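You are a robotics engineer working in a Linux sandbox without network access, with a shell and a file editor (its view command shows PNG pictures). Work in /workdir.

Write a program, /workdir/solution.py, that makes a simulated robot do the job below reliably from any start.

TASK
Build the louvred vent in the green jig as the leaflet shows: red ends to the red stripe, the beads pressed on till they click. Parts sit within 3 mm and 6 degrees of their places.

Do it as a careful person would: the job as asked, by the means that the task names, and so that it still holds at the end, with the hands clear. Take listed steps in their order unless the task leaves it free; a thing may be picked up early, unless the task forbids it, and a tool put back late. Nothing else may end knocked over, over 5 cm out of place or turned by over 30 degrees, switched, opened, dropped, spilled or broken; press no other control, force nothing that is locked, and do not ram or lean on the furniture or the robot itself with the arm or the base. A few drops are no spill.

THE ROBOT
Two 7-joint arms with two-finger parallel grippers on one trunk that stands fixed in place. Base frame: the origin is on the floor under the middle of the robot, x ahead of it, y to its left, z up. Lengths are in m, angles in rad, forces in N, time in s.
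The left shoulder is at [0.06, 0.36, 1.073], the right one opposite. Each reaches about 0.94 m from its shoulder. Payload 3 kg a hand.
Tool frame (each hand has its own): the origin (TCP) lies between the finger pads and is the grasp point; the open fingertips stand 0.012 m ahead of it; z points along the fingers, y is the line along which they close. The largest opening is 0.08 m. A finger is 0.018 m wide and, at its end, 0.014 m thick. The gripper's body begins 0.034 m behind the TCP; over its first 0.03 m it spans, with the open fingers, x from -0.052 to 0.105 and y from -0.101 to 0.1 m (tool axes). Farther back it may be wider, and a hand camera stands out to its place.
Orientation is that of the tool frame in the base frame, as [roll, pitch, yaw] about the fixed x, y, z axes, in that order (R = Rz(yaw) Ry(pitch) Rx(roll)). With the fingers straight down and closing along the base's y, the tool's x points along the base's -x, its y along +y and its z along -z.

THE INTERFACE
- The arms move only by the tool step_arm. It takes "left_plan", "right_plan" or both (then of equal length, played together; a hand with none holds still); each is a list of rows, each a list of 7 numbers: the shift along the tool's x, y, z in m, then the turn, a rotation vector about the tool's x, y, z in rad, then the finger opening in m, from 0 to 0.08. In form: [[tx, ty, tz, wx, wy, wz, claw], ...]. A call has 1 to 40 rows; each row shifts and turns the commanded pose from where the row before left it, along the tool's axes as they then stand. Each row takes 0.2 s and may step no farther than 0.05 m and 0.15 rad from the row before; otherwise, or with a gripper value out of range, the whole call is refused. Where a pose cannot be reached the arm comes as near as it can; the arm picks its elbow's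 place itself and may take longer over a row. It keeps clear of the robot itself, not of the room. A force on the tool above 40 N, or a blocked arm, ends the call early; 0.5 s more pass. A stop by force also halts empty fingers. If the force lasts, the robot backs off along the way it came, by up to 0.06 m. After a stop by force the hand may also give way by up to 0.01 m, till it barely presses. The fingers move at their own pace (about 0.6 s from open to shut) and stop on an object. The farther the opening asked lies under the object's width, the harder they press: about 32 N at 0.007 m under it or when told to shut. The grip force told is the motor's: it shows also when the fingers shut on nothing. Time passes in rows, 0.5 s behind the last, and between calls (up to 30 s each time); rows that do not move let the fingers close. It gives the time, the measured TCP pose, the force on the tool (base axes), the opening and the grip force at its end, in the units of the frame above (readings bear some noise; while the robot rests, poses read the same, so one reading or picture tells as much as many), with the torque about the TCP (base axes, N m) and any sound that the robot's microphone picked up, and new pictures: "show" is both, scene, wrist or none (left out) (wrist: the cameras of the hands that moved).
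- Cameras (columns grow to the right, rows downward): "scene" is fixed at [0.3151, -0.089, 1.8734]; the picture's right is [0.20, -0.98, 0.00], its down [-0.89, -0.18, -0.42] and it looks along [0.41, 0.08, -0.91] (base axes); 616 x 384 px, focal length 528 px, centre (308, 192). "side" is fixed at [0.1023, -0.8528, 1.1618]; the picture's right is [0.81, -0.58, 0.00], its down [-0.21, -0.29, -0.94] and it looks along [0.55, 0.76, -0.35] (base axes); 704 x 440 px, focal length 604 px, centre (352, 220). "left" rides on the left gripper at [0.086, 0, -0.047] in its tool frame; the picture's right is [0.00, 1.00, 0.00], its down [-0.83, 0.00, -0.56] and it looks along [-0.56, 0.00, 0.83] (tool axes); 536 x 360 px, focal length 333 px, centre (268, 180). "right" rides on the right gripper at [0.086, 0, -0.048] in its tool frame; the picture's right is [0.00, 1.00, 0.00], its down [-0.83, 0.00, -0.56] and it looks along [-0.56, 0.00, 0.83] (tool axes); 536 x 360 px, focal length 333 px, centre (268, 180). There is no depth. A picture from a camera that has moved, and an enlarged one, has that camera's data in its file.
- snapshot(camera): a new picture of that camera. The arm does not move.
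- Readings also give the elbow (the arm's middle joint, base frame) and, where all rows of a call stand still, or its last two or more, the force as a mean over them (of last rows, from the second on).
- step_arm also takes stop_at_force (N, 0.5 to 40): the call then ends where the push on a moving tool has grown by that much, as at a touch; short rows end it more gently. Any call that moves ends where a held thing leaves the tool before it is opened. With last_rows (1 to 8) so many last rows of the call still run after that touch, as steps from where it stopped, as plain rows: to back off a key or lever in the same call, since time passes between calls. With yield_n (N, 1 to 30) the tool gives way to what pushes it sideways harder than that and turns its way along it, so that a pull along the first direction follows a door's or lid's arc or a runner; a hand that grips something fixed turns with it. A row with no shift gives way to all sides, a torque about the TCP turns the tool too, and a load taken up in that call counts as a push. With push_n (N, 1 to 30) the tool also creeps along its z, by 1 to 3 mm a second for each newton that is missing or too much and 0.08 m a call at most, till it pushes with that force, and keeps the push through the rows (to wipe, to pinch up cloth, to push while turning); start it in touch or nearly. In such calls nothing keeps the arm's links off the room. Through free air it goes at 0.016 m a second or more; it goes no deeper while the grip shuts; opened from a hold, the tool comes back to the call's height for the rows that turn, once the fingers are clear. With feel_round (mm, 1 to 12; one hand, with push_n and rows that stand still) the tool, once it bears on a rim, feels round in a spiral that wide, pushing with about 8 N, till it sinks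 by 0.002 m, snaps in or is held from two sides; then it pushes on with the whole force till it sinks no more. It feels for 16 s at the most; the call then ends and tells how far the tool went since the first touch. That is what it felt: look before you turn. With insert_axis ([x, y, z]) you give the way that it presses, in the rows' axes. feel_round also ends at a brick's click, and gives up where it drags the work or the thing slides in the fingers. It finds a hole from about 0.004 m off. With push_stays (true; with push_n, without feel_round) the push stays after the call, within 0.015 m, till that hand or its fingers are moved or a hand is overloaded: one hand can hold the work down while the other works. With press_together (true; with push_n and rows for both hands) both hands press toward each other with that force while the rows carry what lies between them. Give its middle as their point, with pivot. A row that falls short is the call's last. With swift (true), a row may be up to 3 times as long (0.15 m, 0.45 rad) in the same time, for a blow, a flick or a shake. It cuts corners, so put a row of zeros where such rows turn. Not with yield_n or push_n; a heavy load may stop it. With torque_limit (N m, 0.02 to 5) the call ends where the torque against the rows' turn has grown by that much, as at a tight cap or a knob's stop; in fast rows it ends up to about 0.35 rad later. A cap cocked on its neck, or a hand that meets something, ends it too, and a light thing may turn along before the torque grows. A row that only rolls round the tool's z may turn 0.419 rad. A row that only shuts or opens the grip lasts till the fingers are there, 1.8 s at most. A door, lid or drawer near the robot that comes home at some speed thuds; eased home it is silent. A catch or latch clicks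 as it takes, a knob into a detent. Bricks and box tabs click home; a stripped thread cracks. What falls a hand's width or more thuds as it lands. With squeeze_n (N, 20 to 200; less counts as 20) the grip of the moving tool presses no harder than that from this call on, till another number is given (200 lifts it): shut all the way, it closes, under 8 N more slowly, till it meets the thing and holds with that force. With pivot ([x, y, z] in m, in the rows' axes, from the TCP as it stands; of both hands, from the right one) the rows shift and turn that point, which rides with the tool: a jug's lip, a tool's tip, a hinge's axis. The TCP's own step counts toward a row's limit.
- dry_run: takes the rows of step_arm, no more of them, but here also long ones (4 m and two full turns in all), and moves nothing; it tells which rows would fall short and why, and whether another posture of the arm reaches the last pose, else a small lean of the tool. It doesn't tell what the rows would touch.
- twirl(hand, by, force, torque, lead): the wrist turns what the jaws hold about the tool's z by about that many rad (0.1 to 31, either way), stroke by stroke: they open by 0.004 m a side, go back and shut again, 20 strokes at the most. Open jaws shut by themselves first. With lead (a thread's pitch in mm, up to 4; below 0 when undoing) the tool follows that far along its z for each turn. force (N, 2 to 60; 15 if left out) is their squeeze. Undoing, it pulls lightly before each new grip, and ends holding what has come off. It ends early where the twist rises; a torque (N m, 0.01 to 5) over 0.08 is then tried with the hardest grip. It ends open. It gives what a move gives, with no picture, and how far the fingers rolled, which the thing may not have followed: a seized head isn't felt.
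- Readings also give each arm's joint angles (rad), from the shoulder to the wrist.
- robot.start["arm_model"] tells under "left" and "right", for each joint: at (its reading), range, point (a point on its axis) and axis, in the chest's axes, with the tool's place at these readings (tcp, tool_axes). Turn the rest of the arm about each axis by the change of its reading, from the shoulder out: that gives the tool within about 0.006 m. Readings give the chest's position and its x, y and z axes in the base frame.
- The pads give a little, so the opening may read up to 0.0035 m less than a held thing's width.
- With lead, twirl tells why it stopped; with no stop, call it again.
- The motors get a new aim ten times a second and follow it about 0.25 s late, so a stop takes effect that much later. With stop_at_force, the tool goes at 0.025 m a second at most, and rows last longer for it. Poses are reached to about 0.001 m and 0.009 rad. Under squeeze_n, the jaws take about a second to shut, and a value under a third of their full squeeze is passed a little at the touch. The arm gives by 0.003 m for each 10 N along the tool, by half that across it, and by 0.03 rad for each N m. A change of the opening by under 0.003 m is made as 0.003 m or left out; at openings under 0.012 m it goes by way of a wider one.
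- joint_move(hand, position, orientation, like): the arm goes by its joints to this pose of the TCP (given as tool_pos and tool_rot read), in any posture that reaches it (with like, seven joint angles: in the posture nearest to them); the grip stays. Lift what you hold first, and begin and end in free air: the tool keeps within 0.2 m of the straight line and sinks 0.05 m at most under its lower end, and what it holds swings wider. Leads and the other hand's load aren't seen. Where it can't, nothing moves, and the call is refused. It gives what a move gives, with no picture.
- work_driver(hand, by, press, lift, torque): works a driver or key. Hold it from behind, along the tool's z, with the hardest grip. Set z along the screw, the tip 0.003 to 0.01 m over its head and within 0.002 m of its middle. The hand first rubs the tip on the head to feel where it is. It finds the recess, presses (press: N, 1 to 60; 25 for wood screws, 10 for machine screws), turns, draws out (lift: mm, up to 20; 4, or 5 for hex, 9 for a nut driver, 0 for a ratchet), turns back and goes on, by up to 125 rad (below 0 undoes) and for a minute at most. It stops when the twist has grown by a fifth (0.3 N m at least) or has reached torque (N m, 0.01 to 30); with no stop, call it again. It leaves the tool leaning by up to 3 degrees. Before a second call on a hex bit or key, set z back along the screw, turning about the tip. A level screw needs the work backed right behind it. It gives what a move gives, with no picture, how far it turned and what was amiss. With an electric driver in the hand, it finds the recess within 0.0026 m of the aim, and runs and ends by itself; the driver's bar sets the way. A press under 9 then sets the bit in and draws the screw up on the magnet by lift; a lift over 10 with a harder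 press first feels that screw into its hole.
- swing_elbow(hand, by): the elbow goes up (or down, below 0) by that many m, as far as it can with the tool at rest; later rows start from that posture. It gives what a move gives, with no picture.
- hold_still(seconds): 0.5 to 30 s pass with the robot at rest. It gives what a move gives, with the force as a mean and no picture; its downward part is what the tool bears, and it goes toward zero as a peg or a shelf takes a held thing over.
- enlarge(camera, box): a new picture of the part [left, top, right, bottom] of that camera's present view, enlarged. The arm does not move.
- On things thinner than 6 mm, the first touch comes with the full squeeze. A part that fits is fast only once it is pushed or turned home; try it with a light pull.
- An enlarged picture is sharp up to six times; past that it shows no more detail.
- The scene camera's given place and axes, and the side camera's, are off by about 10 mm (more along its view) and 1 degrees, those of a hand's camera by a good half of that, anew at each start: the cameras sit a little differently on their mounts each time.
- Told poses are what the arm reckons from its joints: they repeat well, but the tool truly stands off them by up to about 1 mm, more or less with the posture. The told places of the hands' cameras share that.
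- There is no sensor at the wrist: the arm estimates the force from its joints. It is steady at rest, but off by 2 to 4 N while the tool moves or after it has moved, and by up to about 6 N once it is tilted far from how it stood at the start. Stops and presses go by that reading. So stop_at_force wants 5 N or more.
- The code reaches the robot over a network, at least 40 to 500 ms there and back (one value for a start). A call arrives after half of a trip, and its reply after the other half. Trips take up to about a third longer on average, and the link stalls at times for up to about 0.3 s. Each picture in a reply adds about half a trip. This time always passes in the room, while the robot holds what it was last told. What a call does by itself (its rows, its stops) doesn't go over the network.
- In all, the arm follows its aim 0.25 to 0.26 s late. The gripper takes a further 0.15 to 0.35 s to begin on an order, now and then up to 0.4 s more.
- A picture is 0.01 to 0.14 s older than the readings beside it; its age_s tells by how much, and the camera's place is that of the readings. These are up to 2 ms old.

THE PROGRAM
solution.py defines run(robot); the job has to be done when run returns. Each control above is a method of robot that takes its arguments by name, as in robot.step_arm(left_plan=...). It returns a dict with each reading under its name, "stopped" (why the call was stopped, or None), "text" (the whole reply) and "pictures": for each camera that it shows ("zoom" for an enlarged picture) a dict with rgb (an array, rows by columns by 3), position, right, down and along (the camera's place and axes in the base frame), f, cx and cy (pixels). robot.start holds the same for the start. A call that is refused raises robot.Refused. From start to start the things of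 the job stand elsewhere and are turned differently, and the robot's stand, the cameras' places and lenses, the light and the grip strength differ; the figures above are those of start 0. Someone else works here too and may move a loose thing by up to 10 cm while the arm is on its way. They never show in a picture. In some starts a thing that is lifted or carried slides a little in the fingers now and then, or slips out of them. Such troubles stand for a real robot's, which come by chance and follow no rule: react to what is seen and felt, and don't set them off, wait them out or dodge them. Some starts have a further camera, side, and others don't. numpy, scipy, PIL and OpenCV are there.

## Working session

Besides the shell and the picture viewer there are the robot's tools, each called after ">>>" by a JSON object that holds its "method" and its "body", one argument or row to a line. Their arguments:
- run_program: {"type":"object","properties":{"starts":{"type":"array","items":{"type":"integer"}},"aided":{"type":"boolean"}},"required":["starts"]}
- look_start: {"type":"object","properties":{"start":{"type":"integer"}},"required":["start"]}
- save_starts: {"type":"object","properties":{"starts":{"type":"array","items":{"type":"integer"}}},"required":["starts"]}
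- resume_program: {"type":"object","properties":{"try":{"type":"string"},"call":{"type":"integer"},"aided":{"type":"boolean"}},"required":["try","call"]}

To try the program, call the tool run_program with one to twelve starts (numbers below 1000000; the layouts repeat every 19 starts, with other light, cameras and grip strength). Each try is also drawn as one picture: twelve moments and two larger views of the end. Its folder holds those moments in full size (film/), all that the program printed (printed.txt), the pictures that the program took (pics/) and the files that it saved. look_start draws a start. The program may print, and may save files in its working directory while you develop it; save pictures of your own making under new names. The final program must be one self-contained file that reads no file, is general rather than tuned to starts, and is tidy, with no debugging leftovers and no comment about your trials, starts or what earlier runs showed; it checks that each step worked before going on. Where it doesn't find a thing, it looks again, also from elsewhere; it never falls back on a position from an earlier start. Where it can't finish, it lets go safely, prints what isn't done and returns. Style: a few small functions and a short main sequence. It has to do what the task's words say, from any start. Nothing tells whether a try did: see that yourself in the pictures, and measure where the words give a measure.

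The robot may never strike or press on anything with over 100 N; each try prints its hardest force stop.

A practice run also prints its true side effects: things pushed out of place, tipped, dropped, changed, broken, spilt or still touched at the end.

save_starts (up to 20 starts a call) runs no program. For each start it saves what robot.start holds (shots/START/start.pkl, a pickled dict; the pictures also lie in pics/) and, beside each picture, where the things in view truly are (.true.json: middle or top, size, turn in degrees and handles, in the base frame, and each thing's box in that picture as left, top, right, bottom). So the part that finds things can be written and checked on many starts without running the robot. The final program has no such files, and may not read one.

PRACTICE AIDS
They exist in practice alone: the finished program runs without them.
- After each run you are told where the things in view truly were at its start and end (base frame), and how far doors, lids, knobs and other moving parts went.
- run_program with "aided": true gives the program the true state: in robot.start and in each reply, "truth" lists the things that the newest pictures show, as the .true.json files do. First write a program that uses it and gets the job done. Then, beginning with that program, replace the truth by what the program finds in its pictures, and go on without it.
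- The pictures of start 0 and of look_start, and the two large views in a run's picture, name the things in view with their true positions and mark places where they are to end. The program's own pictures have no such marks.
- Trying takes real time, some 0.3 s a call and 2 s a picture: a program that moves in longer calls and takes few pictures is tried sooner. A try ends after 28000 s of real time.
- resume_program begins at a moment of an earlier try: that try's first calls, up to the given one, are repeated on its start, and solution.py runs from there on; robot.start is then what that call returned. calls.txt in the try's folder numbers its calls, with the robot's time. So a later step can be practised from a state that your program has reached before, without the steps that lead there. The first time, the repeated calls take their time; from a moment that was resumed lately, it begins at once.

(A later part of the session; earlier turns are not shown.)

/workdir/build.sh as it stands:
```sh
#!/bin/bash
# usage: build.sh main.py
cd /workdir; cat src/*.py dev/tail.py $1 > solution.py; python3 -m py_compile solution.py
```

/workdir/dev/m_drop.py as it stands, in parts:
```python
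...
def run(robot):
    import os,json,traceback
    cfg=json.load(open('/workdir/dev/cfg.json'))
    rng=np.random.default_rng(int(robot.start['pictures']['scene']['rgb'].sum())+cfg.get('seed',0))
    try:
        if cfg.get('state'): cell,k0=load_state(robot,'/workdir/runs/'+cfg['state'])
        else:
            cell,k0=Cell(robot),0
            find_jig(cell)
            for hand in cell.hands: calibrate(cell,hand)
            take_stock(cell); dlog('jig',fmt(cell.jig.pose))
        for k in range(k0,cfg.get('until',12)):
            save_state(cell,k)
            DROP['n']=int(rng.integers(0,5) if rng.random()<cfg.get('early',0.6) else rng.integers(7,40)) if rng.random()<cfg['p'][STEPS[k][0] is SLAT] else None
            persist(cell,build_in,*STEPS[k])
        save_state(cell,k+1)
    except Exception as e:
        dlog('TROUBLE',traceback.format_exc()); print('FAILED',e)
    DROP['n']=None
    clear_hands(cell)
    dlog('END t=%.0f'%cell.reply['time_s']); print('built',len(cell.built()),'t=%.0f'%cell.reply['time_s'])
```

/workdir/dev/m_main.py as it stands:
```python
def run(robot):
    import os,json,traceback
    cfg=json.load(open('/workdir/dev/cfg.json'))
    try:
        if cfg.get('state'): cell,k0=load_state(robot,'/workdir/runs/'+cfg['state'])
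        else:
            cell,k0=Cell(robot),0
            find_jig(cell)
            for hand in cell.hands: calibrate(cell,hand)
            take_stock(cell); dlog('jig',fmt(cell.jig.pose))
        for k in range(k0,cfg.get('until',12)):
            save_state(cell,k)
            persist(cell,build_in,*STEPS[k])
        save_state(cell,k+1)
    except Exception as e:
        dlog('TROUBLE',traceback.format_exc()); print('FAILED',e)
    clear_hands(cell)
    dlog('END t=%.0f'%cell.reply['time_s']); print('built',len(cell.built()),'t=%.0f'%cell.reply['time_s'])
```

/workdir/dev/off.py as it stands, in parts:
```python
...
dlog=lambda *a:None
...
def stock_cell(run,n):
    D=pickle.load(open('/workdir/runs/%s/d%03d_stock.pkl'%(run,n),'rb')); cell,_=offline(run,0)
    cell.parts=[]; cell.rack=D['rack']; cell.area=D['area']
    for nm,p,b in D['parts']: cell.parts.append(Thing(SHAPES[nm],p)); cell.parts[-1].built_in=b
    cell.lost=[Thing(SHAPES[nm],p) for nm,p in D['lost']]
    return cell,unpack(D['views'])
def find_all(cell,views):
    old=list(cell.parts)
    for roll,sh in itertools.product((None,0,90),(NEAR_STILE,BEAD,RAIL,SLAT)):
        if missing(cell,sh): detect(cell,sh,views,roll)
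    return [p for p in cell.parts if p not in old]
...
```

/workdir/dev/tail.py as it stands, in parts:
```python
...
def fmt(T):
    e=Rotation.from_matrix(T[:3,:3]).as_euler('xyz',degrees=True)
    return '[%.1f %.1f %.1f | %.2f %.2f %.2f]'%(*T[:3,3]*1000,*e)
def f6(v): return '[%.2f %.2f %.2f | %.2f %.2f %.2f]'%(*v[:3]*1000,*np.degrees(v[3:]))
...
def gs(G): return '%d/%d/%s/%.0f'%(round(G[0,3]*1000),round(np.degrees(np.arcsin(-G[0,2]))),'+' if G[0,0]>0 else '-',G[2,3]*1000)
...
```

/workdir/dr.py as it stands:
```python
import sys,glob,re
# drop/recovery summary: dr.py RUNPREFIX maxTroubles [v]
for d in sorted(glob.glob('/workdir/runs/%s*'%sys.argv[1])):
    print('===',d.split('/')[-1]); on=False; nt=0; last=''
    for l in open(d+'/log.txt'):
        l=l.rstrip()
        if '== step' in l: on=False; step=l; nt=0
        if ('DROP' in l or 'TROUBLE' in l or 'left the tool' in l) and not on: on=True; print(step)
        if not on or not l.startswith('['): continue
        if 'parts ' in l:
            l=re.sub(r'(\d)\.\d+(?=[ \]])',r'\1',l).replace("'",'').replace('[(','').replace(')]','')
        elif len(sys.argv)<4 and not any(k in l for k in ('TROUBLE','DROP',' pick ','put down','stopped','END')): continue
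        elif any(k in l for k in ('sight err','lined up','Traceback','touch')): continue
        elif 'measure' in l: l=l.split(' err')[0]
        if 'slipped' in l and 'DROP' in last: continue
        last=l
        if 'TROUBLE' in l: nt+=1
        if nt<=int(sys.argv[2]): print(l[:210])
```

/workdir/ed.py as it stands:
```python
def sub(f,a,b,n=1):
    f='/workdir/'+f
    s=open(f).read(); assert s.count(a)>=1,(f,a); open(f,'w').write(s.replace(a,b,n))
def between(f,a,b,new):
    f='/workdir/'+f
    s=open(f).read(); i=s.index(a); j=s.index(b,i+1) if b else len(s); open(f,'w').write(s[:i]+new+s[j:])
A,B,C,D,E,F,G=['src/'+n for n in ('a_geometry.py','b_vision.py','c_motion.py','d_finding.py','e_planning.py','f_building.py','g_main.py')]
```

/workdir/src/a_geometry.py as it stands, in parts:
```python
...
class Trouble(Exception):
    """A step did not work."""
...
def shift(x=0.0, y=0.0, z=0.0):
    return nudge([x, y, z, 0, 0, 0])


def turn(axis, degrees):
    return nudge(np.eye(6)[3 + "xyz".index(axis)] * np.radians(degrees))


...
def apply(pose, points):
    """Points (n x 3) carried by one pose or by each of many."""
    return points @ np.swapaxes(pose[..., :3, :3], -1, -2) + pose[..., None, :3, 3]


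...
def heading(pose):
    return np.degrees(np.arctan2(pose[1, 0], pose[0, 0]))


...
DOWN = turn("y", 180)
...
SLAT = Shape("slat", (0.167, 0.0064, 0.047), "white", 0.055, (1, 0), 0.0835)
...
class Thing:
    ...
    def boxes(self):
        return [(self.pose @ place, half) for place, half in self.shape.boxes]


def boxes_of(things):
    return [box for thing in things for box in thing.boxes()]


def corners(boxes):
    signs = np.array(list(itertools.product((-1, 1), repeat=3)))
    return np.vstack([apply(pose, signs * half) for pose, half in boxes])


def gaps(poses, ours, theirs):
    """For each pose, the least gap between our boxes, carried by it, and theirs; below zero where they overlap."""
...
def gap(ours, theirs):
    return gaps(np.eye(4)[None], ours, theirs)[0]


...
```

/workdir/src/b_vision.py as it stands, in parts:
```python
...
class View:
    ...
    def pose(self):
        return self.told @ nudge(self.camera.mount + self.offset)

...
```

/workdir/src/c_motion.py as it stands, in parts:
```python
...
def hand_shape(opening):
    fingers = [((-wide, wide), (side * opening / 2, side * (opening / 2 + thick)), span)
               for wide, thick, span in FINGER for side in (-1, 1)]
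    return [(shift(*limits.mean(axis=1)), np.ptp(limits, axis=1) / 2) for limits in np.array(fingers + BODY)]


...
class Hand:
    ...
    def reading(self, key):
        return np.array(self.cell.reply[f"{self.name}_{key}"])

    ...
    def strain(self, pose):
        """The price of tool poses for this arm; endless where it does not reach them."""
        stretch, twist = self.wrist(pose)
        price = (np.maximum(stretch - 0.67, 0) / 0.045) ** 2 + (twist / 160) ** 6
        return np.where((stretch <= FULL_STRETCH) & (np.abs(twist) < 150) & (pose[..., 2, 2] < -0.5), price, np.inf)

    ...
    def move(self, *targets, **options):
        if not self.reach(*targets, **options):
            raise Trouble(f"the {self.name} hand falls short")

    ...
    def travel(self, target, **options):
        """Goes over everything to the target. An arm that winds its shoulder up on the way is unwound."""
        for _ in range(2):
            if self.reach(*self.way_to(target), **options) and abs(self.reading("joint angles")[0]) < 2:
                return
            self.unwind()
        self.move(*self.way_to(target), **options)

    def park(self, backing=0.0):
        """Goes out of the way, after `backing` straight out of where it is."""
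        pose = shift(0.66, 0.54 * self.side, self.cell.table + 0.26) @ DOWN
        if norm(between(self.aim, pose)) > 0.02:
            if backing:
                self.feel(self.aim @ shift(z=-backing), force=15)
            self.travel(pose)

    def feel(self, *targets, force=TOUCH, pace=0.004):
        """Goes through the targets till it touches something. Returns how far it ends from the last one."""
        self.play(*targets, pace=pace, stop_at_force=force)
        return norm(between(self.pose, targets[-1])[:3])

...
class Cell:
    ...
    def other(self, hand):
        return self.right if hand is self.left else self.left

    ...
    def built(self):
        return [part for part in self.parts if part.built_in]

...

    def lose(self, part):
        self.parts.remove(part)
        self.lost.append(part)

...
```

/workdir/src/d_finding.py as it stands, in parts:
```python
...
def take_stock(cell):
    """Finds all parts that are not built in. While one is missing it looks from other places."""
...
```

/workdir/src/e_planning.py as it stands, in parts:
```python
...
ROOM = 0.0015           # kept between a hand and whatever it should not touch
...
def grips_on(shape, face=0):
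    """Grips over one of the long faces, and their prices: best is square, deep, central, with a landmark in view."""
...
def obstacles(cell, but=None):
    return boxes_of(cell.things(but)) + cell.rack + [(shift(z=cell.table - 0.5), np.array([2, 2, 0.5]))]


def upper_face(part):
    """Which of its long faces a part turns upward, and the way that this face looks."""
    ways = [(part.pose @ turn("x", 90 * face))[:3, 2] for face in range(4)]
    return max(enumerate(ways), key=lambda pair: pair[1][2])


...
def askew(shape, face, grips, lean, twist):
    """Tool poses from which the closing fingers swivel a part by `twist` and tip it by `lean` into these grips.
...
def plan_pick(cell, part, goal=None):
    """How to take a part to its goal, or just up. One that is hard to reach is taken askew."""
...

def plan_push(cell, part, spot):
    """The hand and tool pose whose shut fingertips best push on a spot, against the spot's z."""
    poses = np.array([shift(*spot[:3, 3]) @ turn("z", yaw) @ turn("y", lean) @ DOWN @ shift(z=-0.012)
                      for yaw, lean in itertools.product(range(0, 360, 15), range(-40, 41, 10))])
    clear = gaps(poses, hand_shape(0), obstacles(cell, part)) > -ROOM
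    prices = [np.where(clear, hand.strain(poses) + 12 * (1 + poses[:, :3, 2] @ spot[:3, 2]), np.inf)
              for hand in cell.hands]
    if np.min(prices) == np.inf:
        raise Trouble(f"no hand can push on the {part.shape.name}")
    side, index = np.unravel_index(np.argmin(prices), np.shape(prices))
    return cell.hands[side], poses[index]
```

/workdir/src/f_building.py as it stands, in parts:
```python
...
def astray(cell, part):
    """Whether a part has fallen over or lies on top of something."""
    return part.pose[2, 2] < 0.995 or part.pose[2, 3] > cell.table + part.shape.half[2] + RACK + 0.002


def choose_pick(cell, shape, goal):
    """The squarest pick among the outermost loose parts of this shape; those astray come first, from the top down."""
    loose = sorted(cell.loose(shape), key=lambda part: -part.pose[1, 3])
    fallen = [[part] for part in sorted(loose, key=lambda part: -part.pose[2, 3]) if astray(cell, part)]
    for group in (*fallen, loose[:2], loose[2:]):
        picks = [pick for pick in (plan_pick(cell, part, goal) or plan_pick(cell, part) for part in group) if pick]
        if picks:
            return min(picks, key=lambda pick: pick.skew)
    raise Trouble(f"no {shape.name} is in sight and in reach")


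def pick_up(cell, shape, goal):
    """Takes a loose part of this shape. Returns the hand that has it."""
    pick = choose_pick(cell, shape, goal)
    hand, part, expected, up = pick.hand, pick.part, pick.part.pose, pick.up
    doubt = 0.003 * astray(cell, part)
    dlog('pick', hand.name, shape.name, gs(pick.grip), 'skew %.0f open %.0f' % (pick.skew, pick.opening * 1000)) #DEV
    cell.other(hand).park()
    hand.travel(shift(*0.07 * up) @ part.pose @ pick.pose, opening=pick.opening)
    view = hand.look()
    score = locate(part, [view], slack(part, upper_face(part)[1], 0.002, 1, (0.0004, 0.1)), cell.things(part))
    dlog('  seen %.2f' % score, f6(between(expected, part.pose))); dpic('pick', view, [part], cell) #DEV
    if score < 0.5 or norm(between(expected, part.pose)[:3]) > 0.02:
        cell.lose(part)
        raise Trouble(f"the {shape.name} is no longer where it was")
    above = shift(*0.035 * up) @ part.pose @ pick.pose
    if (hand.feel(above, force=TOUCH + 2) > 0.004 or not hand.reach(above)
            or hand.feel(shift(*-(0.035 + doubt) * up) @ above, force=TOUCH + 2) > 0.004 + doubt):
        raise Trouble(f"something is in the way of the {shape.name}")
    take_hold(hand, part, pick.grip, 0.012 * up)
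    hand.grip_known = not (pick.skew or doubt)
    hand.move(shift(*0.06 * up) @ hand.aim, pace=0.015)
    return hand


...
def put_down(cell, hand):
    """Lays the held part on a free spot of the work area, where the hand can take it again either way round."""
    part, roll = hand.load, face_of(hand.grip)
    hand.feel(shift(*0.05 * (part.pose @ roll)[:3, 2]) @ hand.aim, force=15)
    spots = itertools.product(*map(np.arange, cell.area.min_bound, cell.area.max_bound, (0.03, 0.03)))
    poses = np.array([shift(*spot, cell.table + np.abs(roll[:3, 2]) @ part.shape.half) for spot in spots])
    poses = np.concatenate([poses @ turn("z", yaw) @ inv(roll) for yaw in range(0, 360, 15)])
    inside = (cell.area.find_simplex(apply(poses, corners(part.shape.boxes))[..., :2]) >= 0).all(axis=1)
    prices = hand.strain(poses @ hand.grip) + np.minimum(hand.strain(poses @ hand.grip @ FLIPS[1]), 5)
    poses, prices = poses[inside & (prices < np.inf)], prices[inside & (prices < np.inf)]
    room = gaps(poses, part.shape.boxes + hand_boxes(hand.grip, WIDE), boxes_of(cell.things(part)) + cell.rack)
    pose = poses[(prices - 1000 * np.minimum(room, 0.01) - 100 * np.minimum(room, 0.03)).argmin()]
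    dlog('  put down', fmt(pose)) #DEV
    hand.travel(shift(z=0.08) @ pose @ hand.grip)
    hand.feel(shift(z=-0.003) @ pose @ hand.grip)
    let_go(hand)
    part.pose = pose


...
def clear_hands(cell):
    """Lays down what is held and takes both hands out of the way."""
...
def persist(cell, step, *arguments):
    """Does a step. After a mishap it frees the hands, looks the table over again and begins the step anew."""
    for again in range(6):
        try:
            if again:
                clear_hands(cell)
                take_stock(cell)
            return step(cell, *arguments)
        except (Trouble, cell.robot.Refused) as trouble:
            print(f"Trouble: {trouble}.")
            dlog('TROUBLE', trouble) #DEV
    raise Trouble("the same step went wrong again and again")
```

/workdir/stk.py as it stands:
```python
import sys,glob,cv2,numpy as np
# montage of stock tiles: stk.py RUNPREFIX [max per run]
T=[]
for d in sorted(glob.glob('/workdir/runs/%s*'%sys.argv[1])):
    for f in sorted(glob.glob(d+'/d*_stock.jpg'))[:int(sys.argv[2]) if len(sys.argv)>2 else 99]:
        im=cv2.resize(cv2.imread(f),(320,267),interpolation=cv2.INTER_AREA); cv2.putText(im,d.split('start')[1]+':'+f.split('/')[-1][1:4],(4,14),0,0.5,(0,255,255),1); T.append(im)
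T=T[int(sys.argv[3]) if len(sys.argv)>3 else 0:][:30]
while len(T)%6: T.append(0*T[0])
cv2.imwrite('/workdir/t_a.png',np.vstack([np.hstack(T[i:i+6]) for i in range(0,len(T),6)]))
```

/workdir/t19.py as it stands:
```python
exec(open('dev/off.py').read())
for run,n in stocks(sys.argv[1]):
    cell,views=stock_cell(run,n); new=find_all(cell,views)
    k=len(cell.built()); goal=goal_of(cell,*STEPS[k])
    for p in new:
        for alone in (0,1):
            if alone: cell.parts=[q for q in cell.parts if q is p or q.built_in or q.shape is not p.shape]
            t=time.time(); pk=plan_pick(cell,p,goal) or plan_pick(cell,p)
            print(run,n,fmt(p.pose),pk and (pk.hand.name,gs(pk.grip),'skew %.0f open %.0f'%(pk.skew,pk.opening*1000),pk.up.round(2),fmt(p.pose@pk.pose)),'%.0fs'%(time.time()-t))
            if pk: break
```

```bash
cd /workdir; cat > t20.py <<'E'
exec(open('dev/off.py').read())
cell,views=stock_cell('054_start86',42); p,=find_all(cell,views); cell.parts=[q for q in cell.parts if q is p or q.built_in or q.shape is not p.shape]
grips,prices=grips_on(SLAT,0); print([fmt(b[0]) for b in cell.rack])
for lean in (20,30,40,50):
    poses=p.pose@askew(SLAT,0,grips,lean,0); O=hand_shape(0.0064+0.0004*lean+0.008)
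    for i in np.flatnonzero((np.abs(grips[:,0,2])<0.01)&(grips[:,0,0]<0)&np.isin(np.round(grips[:,0,3]*1e4),(-375,500))):
        P=poses[i:i+1]
        print(lean,gs(grips[i]),fmt(P[0]),'%.1f'%cell.left.strain(P)[0],[round(1000*gaps(P,O,b)[0],1) for b in (p.boxes(),cell.jig.boxes(),boxes_of(cell.built()),cell.rack,obstacles(cell)[-1:])])
E
python3 t20.py
```

```text
['[613.4 265.6 733.6 | 0.00 0.00 -0.09]', '[693.4 265.5 733.6 | 0.00 0.00 -0.09]']
20 -38/0/-/16 [723.7 125.1 743.1 | -140.90 -0.84 0.61] 0.2 [np.float64(3.6), np.float64(-28.7), np.float64(-25.2), np.float64(14.2), np.float64(-11.7)]
20 -38/0/-/26 [723.7 118.8 750.8 | -140.90 -0.84 0.61] 0.3 [np.float64(3.6), np.float64(-20.9), np.float64(-23.8), np.float64(15.2), np.float64(-3.9)]
20 -38/0/-/20 [723.7 122.0 747.0 | -140.90 -0.84 0.61] 0.2 [np.float64(3.6), np.float64(-24.8), np.float64(-22.0), np.float64(14.3), np.float64(-7.8)]
20 50/0/-/16 [636.2 124.2 741.8 | -140.90 -0.84 0.61] 0.1 [np.float64(3.6), np.float64(-30.0), np.float64(-25.7), np.float64(6.7), np.float64(-13.0)]
20 50/0/-/26 [636.2 117.9 749.6 | -140.90 -0.84 0.61] 0.1 [np.float64(3.6), np.float64(-22.2), np.float64(-21.8), np.float64(14.9), np.float64(-5.2)]
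20 50/0/-/20 [636.2 121.1 745.7 | -140.90 -0.84 0.61] 0.1 [np.float64(3.6), np.float64(-26.1), np.float64(-21.8), np.float64(9.9), np.float64(-9.1)]
30 -38/0/-/16 [723.7 127.0 742.5 | -150.90 -0.84 0.61] 0.1 [np.float64(3.1), np.float64(-18.6), np.float64(-23.4), np.float64(14.1), np.float64(-3.2)]
30 -38/0/-/26 [723.6 122.1 751.2 | -150.90 -0.84 0.61] 0.1 [np.float64(3.1), np.float64(-11.4), np.float64(-22.3), np.float64(14.3), np.float64(5.6)]
30 -38/0/-/20 [723.7 124.5 746.8 | -150.90 -0.84 0.61] 0.1 [np.float64(3.1), np.float64(-15.8), np.float64(-19.9), np.float64(14.2), np.float64(1.2)]
30 50/0/-/16 [636.2 126.0 741.2 | -150.90 -0.84 0.61] 0.1 [np.float64(3.1), np.float64(-17.6), np.float64(-24.1), np.float64(6.6), np.float64(-4.5)]
30 50/0/-/26 [636.1 121.2 749.9 | -150.90 -0.84 0.61] 0.1 [np.float64(3.1), np.float64(-12.7), np.float64(-21.7), np.float64(8.5), np.float64(4.3)]
30 50/0/-/20 [636.2 123.6 745.5 | -150.90 -0.84 0.61] 0.1 [np.float64(3.1), np.float64(-17.1), np.float64(-20.6), np.float64(6.7), np.float64(-0.1)]
40 -38/0/-/16 [723.7 129.4 741.3 | -160.90 -0.84 0.61] 0.1 [np.float64(1.9), np.float64(-18.4), np.float64(-20.2), np.float64(13.0), np.float64(-1.4)]
40 -38/0/-/26 [723.6 126.1 750.8 | -160.90 -0.84 0.61] 0.1 [np.float64(1.9), np.float64(-9.0), np.float64(-17.6), np.float64(14.2), np.float64(8.0)]
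40 -38/0/-/20 [723.6 127.8 746.0 | -160.90 -0.84 0.61] 0.1 [np.float64(1.9), np.float64(-13.7), np.float64(-15.9), np.float64(14.0), np.float64(3.3)]
40 50/0/-/16 [636.2 128.5 740.0 | -160.90 -0.84 0.61] 0.1 [np.float64(1.9), np.float64(-18.3), np.float64(-21.1), np.float64(6.5), np.float64(-2.7)]
40 50/0/-/26 [636.1 125.2 749.5 | -160.90 -0.84 0.61] 0.1 [np.float64(1.9), np.float64(-10.3), np.float64(-18.8), np.float64(6.6), np.float64(6.7)]
40 50/0/-/20 [636.2 126.8 744.7 | -160.90 -0.84 0.61] 0.1 [np.float64(1.9), np.float64(-15.0), np.float64(-18.9), np.float64(6.5), np.float64(2.0)]
50 -38/0/-/16 [723.7 132.8 739.4 | -170.90 -0.84 0.61] 0.1 [np.float64(-0.3), np.float64(-16.2), np.float64(-15.6), np.float64(12.8), np.float64(0.8)]
50 -38/0/-/26 [723.6 131.2 749.3 | -170.90 -0.84 0.61] 0.1 [np.float64(-0.3), np.float64(-6.3), np.float64(-10.5), np.float64(13.6), np.float64(10.7)]
50 -38/0/-/20 [723.6 132.0 744.3 | -170.90 -0.84 0.61] 0.1 [np.float64(-0.3), np.float64(-11.2), np.float64(-10.6), np.float64(13.2), np.float64(5.8)]
50 50/0/-/16 [636.2 131.8 738.1 | -170.90 -0.84 0.61] 0.1 [np.float64(-0.3), np.float64(-17.4), np.float64(-16.9), np.float64(5.2), np.float64(-0.4)]
50 50/0/-/26 [636.1 130.3 748.0 | -170.90 -0.84 0.61] 0.1 [np.float64(-0.3), np.float64(-7.6), np.float64(-15.2), np.float64(6.5), np.float64(9.4)]
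50 50/0/-/20 [636.1 131.1 743.0 | -170.90 -0.84 0.61] 0.1 [np.float64(-0.3), np.float64(-12.5), np.float64(-16.9), np.float64(6.5), np.float64(4.5)]
```

```bash
cd /workdir; python3 - <<'E'
exec(open('ed.py').read())
between(E,'def plan_push(',None,'''def plan_push(cell, part, spot, way=(0, 0, 0)):
    """The hand and tool pose whose shut fingertips best push on a spot, against its z, and carry it along the way."""
    poses = np.array([shift(*spot[:3, 3]) @ turn("z", yaw) @ turn("y", lean) @ DOWN @ shift(z=-0.012)
                      for yaw, lean in itertools.product(range(0, 360, 15), range(-40, 41, 10))])
    stages = [shift(*np.multiply(way, share)) @ poses for share in (0, 0.5, 1)]
    clear = np.min([gaps(stage, hand_shape(0), obstacles(cell, part)) for stage in stages], axis=0) > -ROOM
    slant = np.where(clear, 12 * (1 + poses[:, :3, 2] @ spot[:3, 2]), np.inf)
    prices = [hand.strain(np.array(stages)).max(axis=0) + slant for hand in cell.hands]
    if np.min(prices) == np.inf:
        raise Trouble(f"no hand can push on the {part.shape.name}")
    side, index = np.unravel_index(np.argmin(prices), np.shape(prices))
    return cell.hands[side], poses[index]


def plan_drag(cell, part):
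    """A short clear way along which a fingertip can slide a part to where it can be taken: way, hand and tool pose."""
    start, boxes, roll = part.pose, obstacles(cell, part), turn("x", 90 * upper_face(part)[0])
    spot, least = start @ roll @ shift(z=np.abs(roll[:3, 2]) @ part.shape.half), min(gap(part.boxes(), boxes), 0)
    for length, yaw in itertools.product((0.03, 0.06, 0.11), range(0, 360, 45)):
        way = length * turn("z", heading(start) + yaw)[:3, 0]
        poses = np.array([shift(*share * way) @ start for share in np.linspace(0, 1.2, 7)])
        if gaps(poses, part.shape.boxes, boxes).min() > least - 0.003 and cell.covers(poses[-1:, :3, 3]):
            part.pose = shift(*way) @ start
            pick, part.pose = plan_pick(cell, part), start
            with contextlib.suppress(Trouble):
                if pick:
                    return 1.2 * way, *plan_push(cell, part, spot, 1.2 * way)
    return None
''')
sub(C,'''    def lose(self''','''    def covers(self, points):
        """Whether the points all lie over the part of the table that things were laid out on."""
        return (self.area.find_simplex(points[..., :2]) >= 0).all(axis=-1)

    def lose(self''')
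sub(F,"inside = (cell.area.find_simplex(apply(poses, corners(part.shape.boxes))[..., :2]) >= 0).all(axis=1)","inside = cell.covers(apply(poses, corners(part.shape.boxes)))")
between(F,'def choose_pick(','def pick_up(','''def drag(cell, way, hand, pose):
    """Sets shut fingertips on a part and draws it along."""
    cell.other(hand).park()
    hand.travel(shift(z=0.03) @ pose, opening=0)
    hand.feel(shift(z=-0.006) @ pose)
    pressed = shift(z=-0.002) @ hand.aim
    dlog('  drag', way, f6(between(pose, hand.pose)), hand.reading('contact_force')) #DEV
    hand.feel(pressed, shift(*way) @ pressed, force=20)
    dlog('  dragged', f6(between(pose, hand.pose)), hand.reading('contact_force')) #DEV
    hand.move(shift(z=0.04) @ hand.aim, pace=0.01)


def choose_pick(cell, shape, goal):
    """The squarest pick among the outermost loose parts of this shape; those astray come first, from the top down."""
    loose = sorted(cell.loose(shape), key=lambda part: -part.pose[1, 3])
    fallen = [[part] for part in sorted(loose, key=lambda part: -part.pose[2, 3]) if astray(cell, part)]
    upright = [part for part in loose if not astray(cell, part)]
    for group in filter(None, (*fallen, upright[:2], upright[2:])):
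        picks = [pick for pick in (plan_pick(cell, part, goal) or plan_pick(cell, part) for part in group) if pick]
        if picks:
            return min(picks, key=lambda pick: pick.skew)
        if plan := plan_drag(cell, group[0]):
            drag(cell, *plan)
            raise Trouble(f"the {shape.name} had to be slid free")
    raise Trouble(f"no {shape.name} is in sight and in reach")


''')
sub(F,'for again in range(6):','for again in range(8):')
for m in ('dev/m_drop.py','dev/m_main.py'):
    s=open(m).read()
    s=s.replace("        for k in range(k0,","        if cfg.get('restock'): clear_hands(cell); take_stock(cell)\n        for k in range(k0,")
    open(m,'w').write(s)
E
python3 --version; ./build.sh dev/m_main.py; cat >> t19.py <<'E'
        if not pk: t=time.time(); r=plan_drag(cell,p); print('drag',r and (r[0],r[1].name,fmt(r[2])),'%.0fs'%(time.time()-t))
E
python3 t19.py 054_86:42; sed -n 324,330p runs/054_start86/calls.txt | cut -c1-150; echo '{"until":5,"state":"054_start86/state04.pkl","restock":1}' > dev/cfg.json
```

```text
Python 3.13.15
054_start86 42 [686.2 135.6 734.7 | -59.10 0.84 -179.39] None 11s
054_start86 42 [686.2 135.6 734.7 | -59.10 0.84 -179.39] None 8s
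324 730.4 s step_arm
325 732.3 s hold_still
326 733.5 s step_arm
327 736.5 s step_arm
328 741.1 s step_arm
329 742.4 s step_arm
330 743.4 s step_armTraceback (most recent call last):
  File "/workdir/t19.py", line 11, in <module>
    if not pk: t=time.time(); r=plan_drag(cell,p); print('drag',r and (r[0],r[1].name,fmt(r[2])),'%.0fs'%(time.time()-t))
                                ~~~~~~~~~^^^^^^^^
  File "<string>", line 1180, in plan_drag
  File "<string>", line 1161, in plan_push
  File "<string>", line 564, in strain
ValueError: operands could not be broadcast together with shapes (216,3) (3,216) 
```

```bash
cd /workdir; python3 - <<'E'
exec(open('ed.py').read())
sub(E,"prices = [hand.strain(np.array(stages)).max(axis=0) + slant for hand in cell.hands]","prices = [np.maximum(hand.strain(stages[0]), hand.strain(stages[-1])) + slant for hand in cell.hands]")
E
./build.sh dev/m_main.py; python3 t19.py 054_86:42
```

```text
054_start86 42 [686.2 135.6 734.7 | -59.10 0.84 -179.39] None 10s
054_start86 42 [686.2 135.6 734.7 | -59.10 0.84 -179.39] None 8s
drag (array([-0.036 , -0.0004,  0.    ]), 'left', '[686.2 141.4 748.7 | 180.00 20.00 90.00]') 3s
```

>>> {"method": "resume_program", "body": {
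  "try": "054_start86",
  "call": 325
}}

```text
start 86: the program ran to its end; ended at 1270 s after 209 calls; force stops 0; side effects: none; picture: runs/055_start86/film.png
truly, at the start (base frame, m): near stile middle [0.774, -0.285, 0.751], turned -1.0 degrees; far stile middle [0.686, -0.345, 0.751], turned 3.0 degrees; end rail middle [0.807, 0.242, 0.747], turned 9.0 degrees; end rail middle [0.917, 0.266, 0.747], turned -160.0 degrees; louvre slat middle [0.655, 0.355, 0.751], turned -90.0 degrees; louvre slat middle [0.655, 0.319, 0.751], turned -90.0 degrees; louvre slat middle [0.655, 0.283, 0.751], turned -90.0 degrees; louvre slat middle [0.655, 0.247, 0.751], turned -90.0 degrees; louvre slat middle [0.655, 0.211, 0.751], turned -90.0 degrees; louvre slat middle [0.655, 0.175, 0.751], turned -90.0 degrees; face bead middle [0.767, -0.422, 0.728], turned -3.0 degrees; face bead middle [0.736, -0.496, 0.728], turned 4.0 degrees
truly, at the end (base frame, m): near stile middle [0.622, -0.051, 0.761], turned -90.0 degrees; far stile middle [0.798, -0.051, 0.761], turned -90.0 degrees; end rail middle [0.71, 0.083, 0.757], turned 90.0 degrees; end rail middle [0.711, -0.185, 0.757], turned -90.0 degrees; louvre slat middle [0.71, 0.04, 0.76], turned 90.0 degrees; louvre slat middle [0.655, 0.319, 0.751], turned -90.0 degrees; louvre slat middle [0.655, 0.283, 0.751], turned -90.0 degrees; louvre slat middle [0.655, 0.247, 0.751], turned -90.0 degrees; louvre slat middle [0.655, 0.211, 0.751], turned -90.0 degrees; louvre slat middle [0.655, 0.175, 0.751], turned -90.0 degrees; face bead middle [0.767, -0.422, 0.728], turned -3.0 degrees; face bead middle [0.736, -0.496, 0.728], turned 4.0 degrees
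Trouble: the slat had to be slid free.
Trouble: the slat had to be slid free.
Trouble: the left hand was stopped in row 4 (left hand): the held thing left the tool; the commanded pose is now the measured one.
Trouble: the slat had to be slid free.
built 5 t=1270
```

```bash
cd /workdir; cut -c1-230 runs/055_start86/log.txt | grep -v "sight err" | sed -E 's/([0-9])\.[0-9]+([] ])/\1\2/g'; python3 stk.py 055
```

```text
[343] parts 12 pic 1 lost [('slat', '[652 354 751 | -0 0 -0]')] new [('slat', '[686 135 734 | -63 0 -179]', '0.87')]
[343] == step 4 t=793
[346]    ! ['stopped in row 10 (left hand): touch']
[346]   drag [-0 -0.     0.   ] [-0 0 -3 | 0 0 -0] [-1 -0  1]
[347]   dragged [0 -35 -3 | -0 0 -0] [2 1 1]
[348] TROUBLE the slat had to be slid free
[368] parts 12
[370]    ! ['stopped in row 10 (left hand): touch']
[370]   drag [-0  0.     0.   ] [-0 0 -3 | -0 -0 0] [1 2 2]
[371]   dragged [-0 -34 -3 | -0 -0 0] [3 2 4]
[372] TROUBLE the slat had to be slid free
[400] parts 12 pic 2 lost [('slat', '[678 134 734 | -63 0 179]')] new [('slat', '[659 134 733 | -61 0 -179]', '0.89')]
[400] pick left slat 75/30/+/28 skew 42 open 43
[403]   seen 0 [-2 -0 -0 | -0 0 -0]
[408]    ! ['stopped in row 4 (left hand): the held thing left the tool; the commanded pose is now the measured one']
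[408] TROUBLE the left hand was stopped in row 4 (left hand): the held thing left the tool; the commanded pose is now the measured one
[437] parts 12 pic 4 lost [('slat', '[662 134 734 | -62 0 179]')] new [('slat', '[684 135 734 | -62 -0 -179]', '0.90')]
[440]    ! ['stopped in row 9 (left hand): touch']
[440]   drag [-0 -0.     0.   ] [-0 -0 -3 | -0 -0 -0] [0 0 1]
[441]   dragged [0 -34 -3 | -0 -0 -0] [2 1 4]
[442] TROUBLE the slat had to be slid free
[472] parts 12 pic 5 lost [('slat', '[685 134 734 | -62 -0 179]')] new [('slat', '[656 134 733 | -61 0 -179]', '0.89')]
[472] pick left slat 75/10/+/27 skew 43 open 51
[475]   seen 0 [-1 -0 -0 | -0 0 -0]
[489]   examine 0 0 in hand [2 0 20 | 1 9 -0]
[490]   chain ['70/0/+/17', '-50/0/-/16']
[502]   measure 0 1 err [0 -0 0 | 0 0 0] in hand [-1 -0 -1 | 0 -0 -0]
[507]   lined up [-0 0 0 | -0 -0 0]
[508]   started [-0 0 44 | -0 -0 0] [-2.  -0  2]
[510]   in [-0 -0 5 | -0 -0 -0] short 6 [-0  0.   2]
[517]   inspect 0 0 [-0 0 0 | 0 -0 0]
[517] == step 5 t=1256
[523] END t=1270
```

View /workdir/t_a.png

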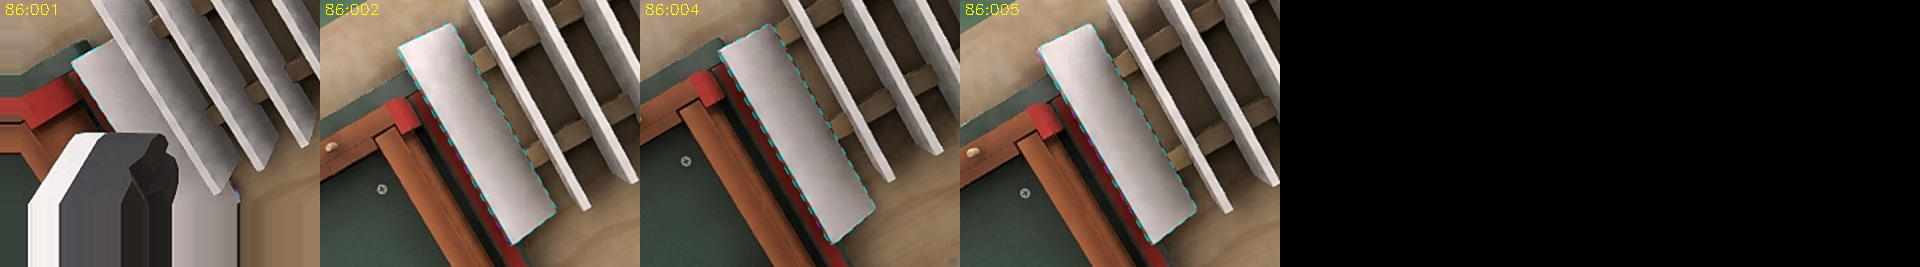

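```bash
cd /workdir; python3 - <<'E'
exec(open('ed.py').read())
sub(E,"(0.03, 0.06, 0.11)","(0.05, 0.08, 0.11, 0.025)")
sub(F,"def drag(cell, way, hand, pose):","def drag(cell, part, way, hand, pose):")
sub(F,"shift(z=-0.002) @ hand.aim\n    dlog('  drag'","shift(z=-0.003) @ hand.aim\n    dlog('  drag'")
sub(F,'''    hand.move(shift(z=0.04) @ hand.aim, pace=0.01)
''','''    hand.move(shift(z=0.04) @ hand.aim, pace=0.01)
    cell.lose(part)
''')
sub(F,"drag(cell, *plan)","drag(cell, group[0], *plan)")
E
echo '{"until":12,"p":[0.3,0.4],"early":0.35}' > dev/cfg.json; ./build.sh dev/m_drop.py; rm -rf src_055; cp -r src src_055; sed -i "s/'put down',/'put down',' drag ',/" dr.py; df -h /workdir | tail -1
```

```text
/dev/vda        252G  9.8G   72G  13% /
```

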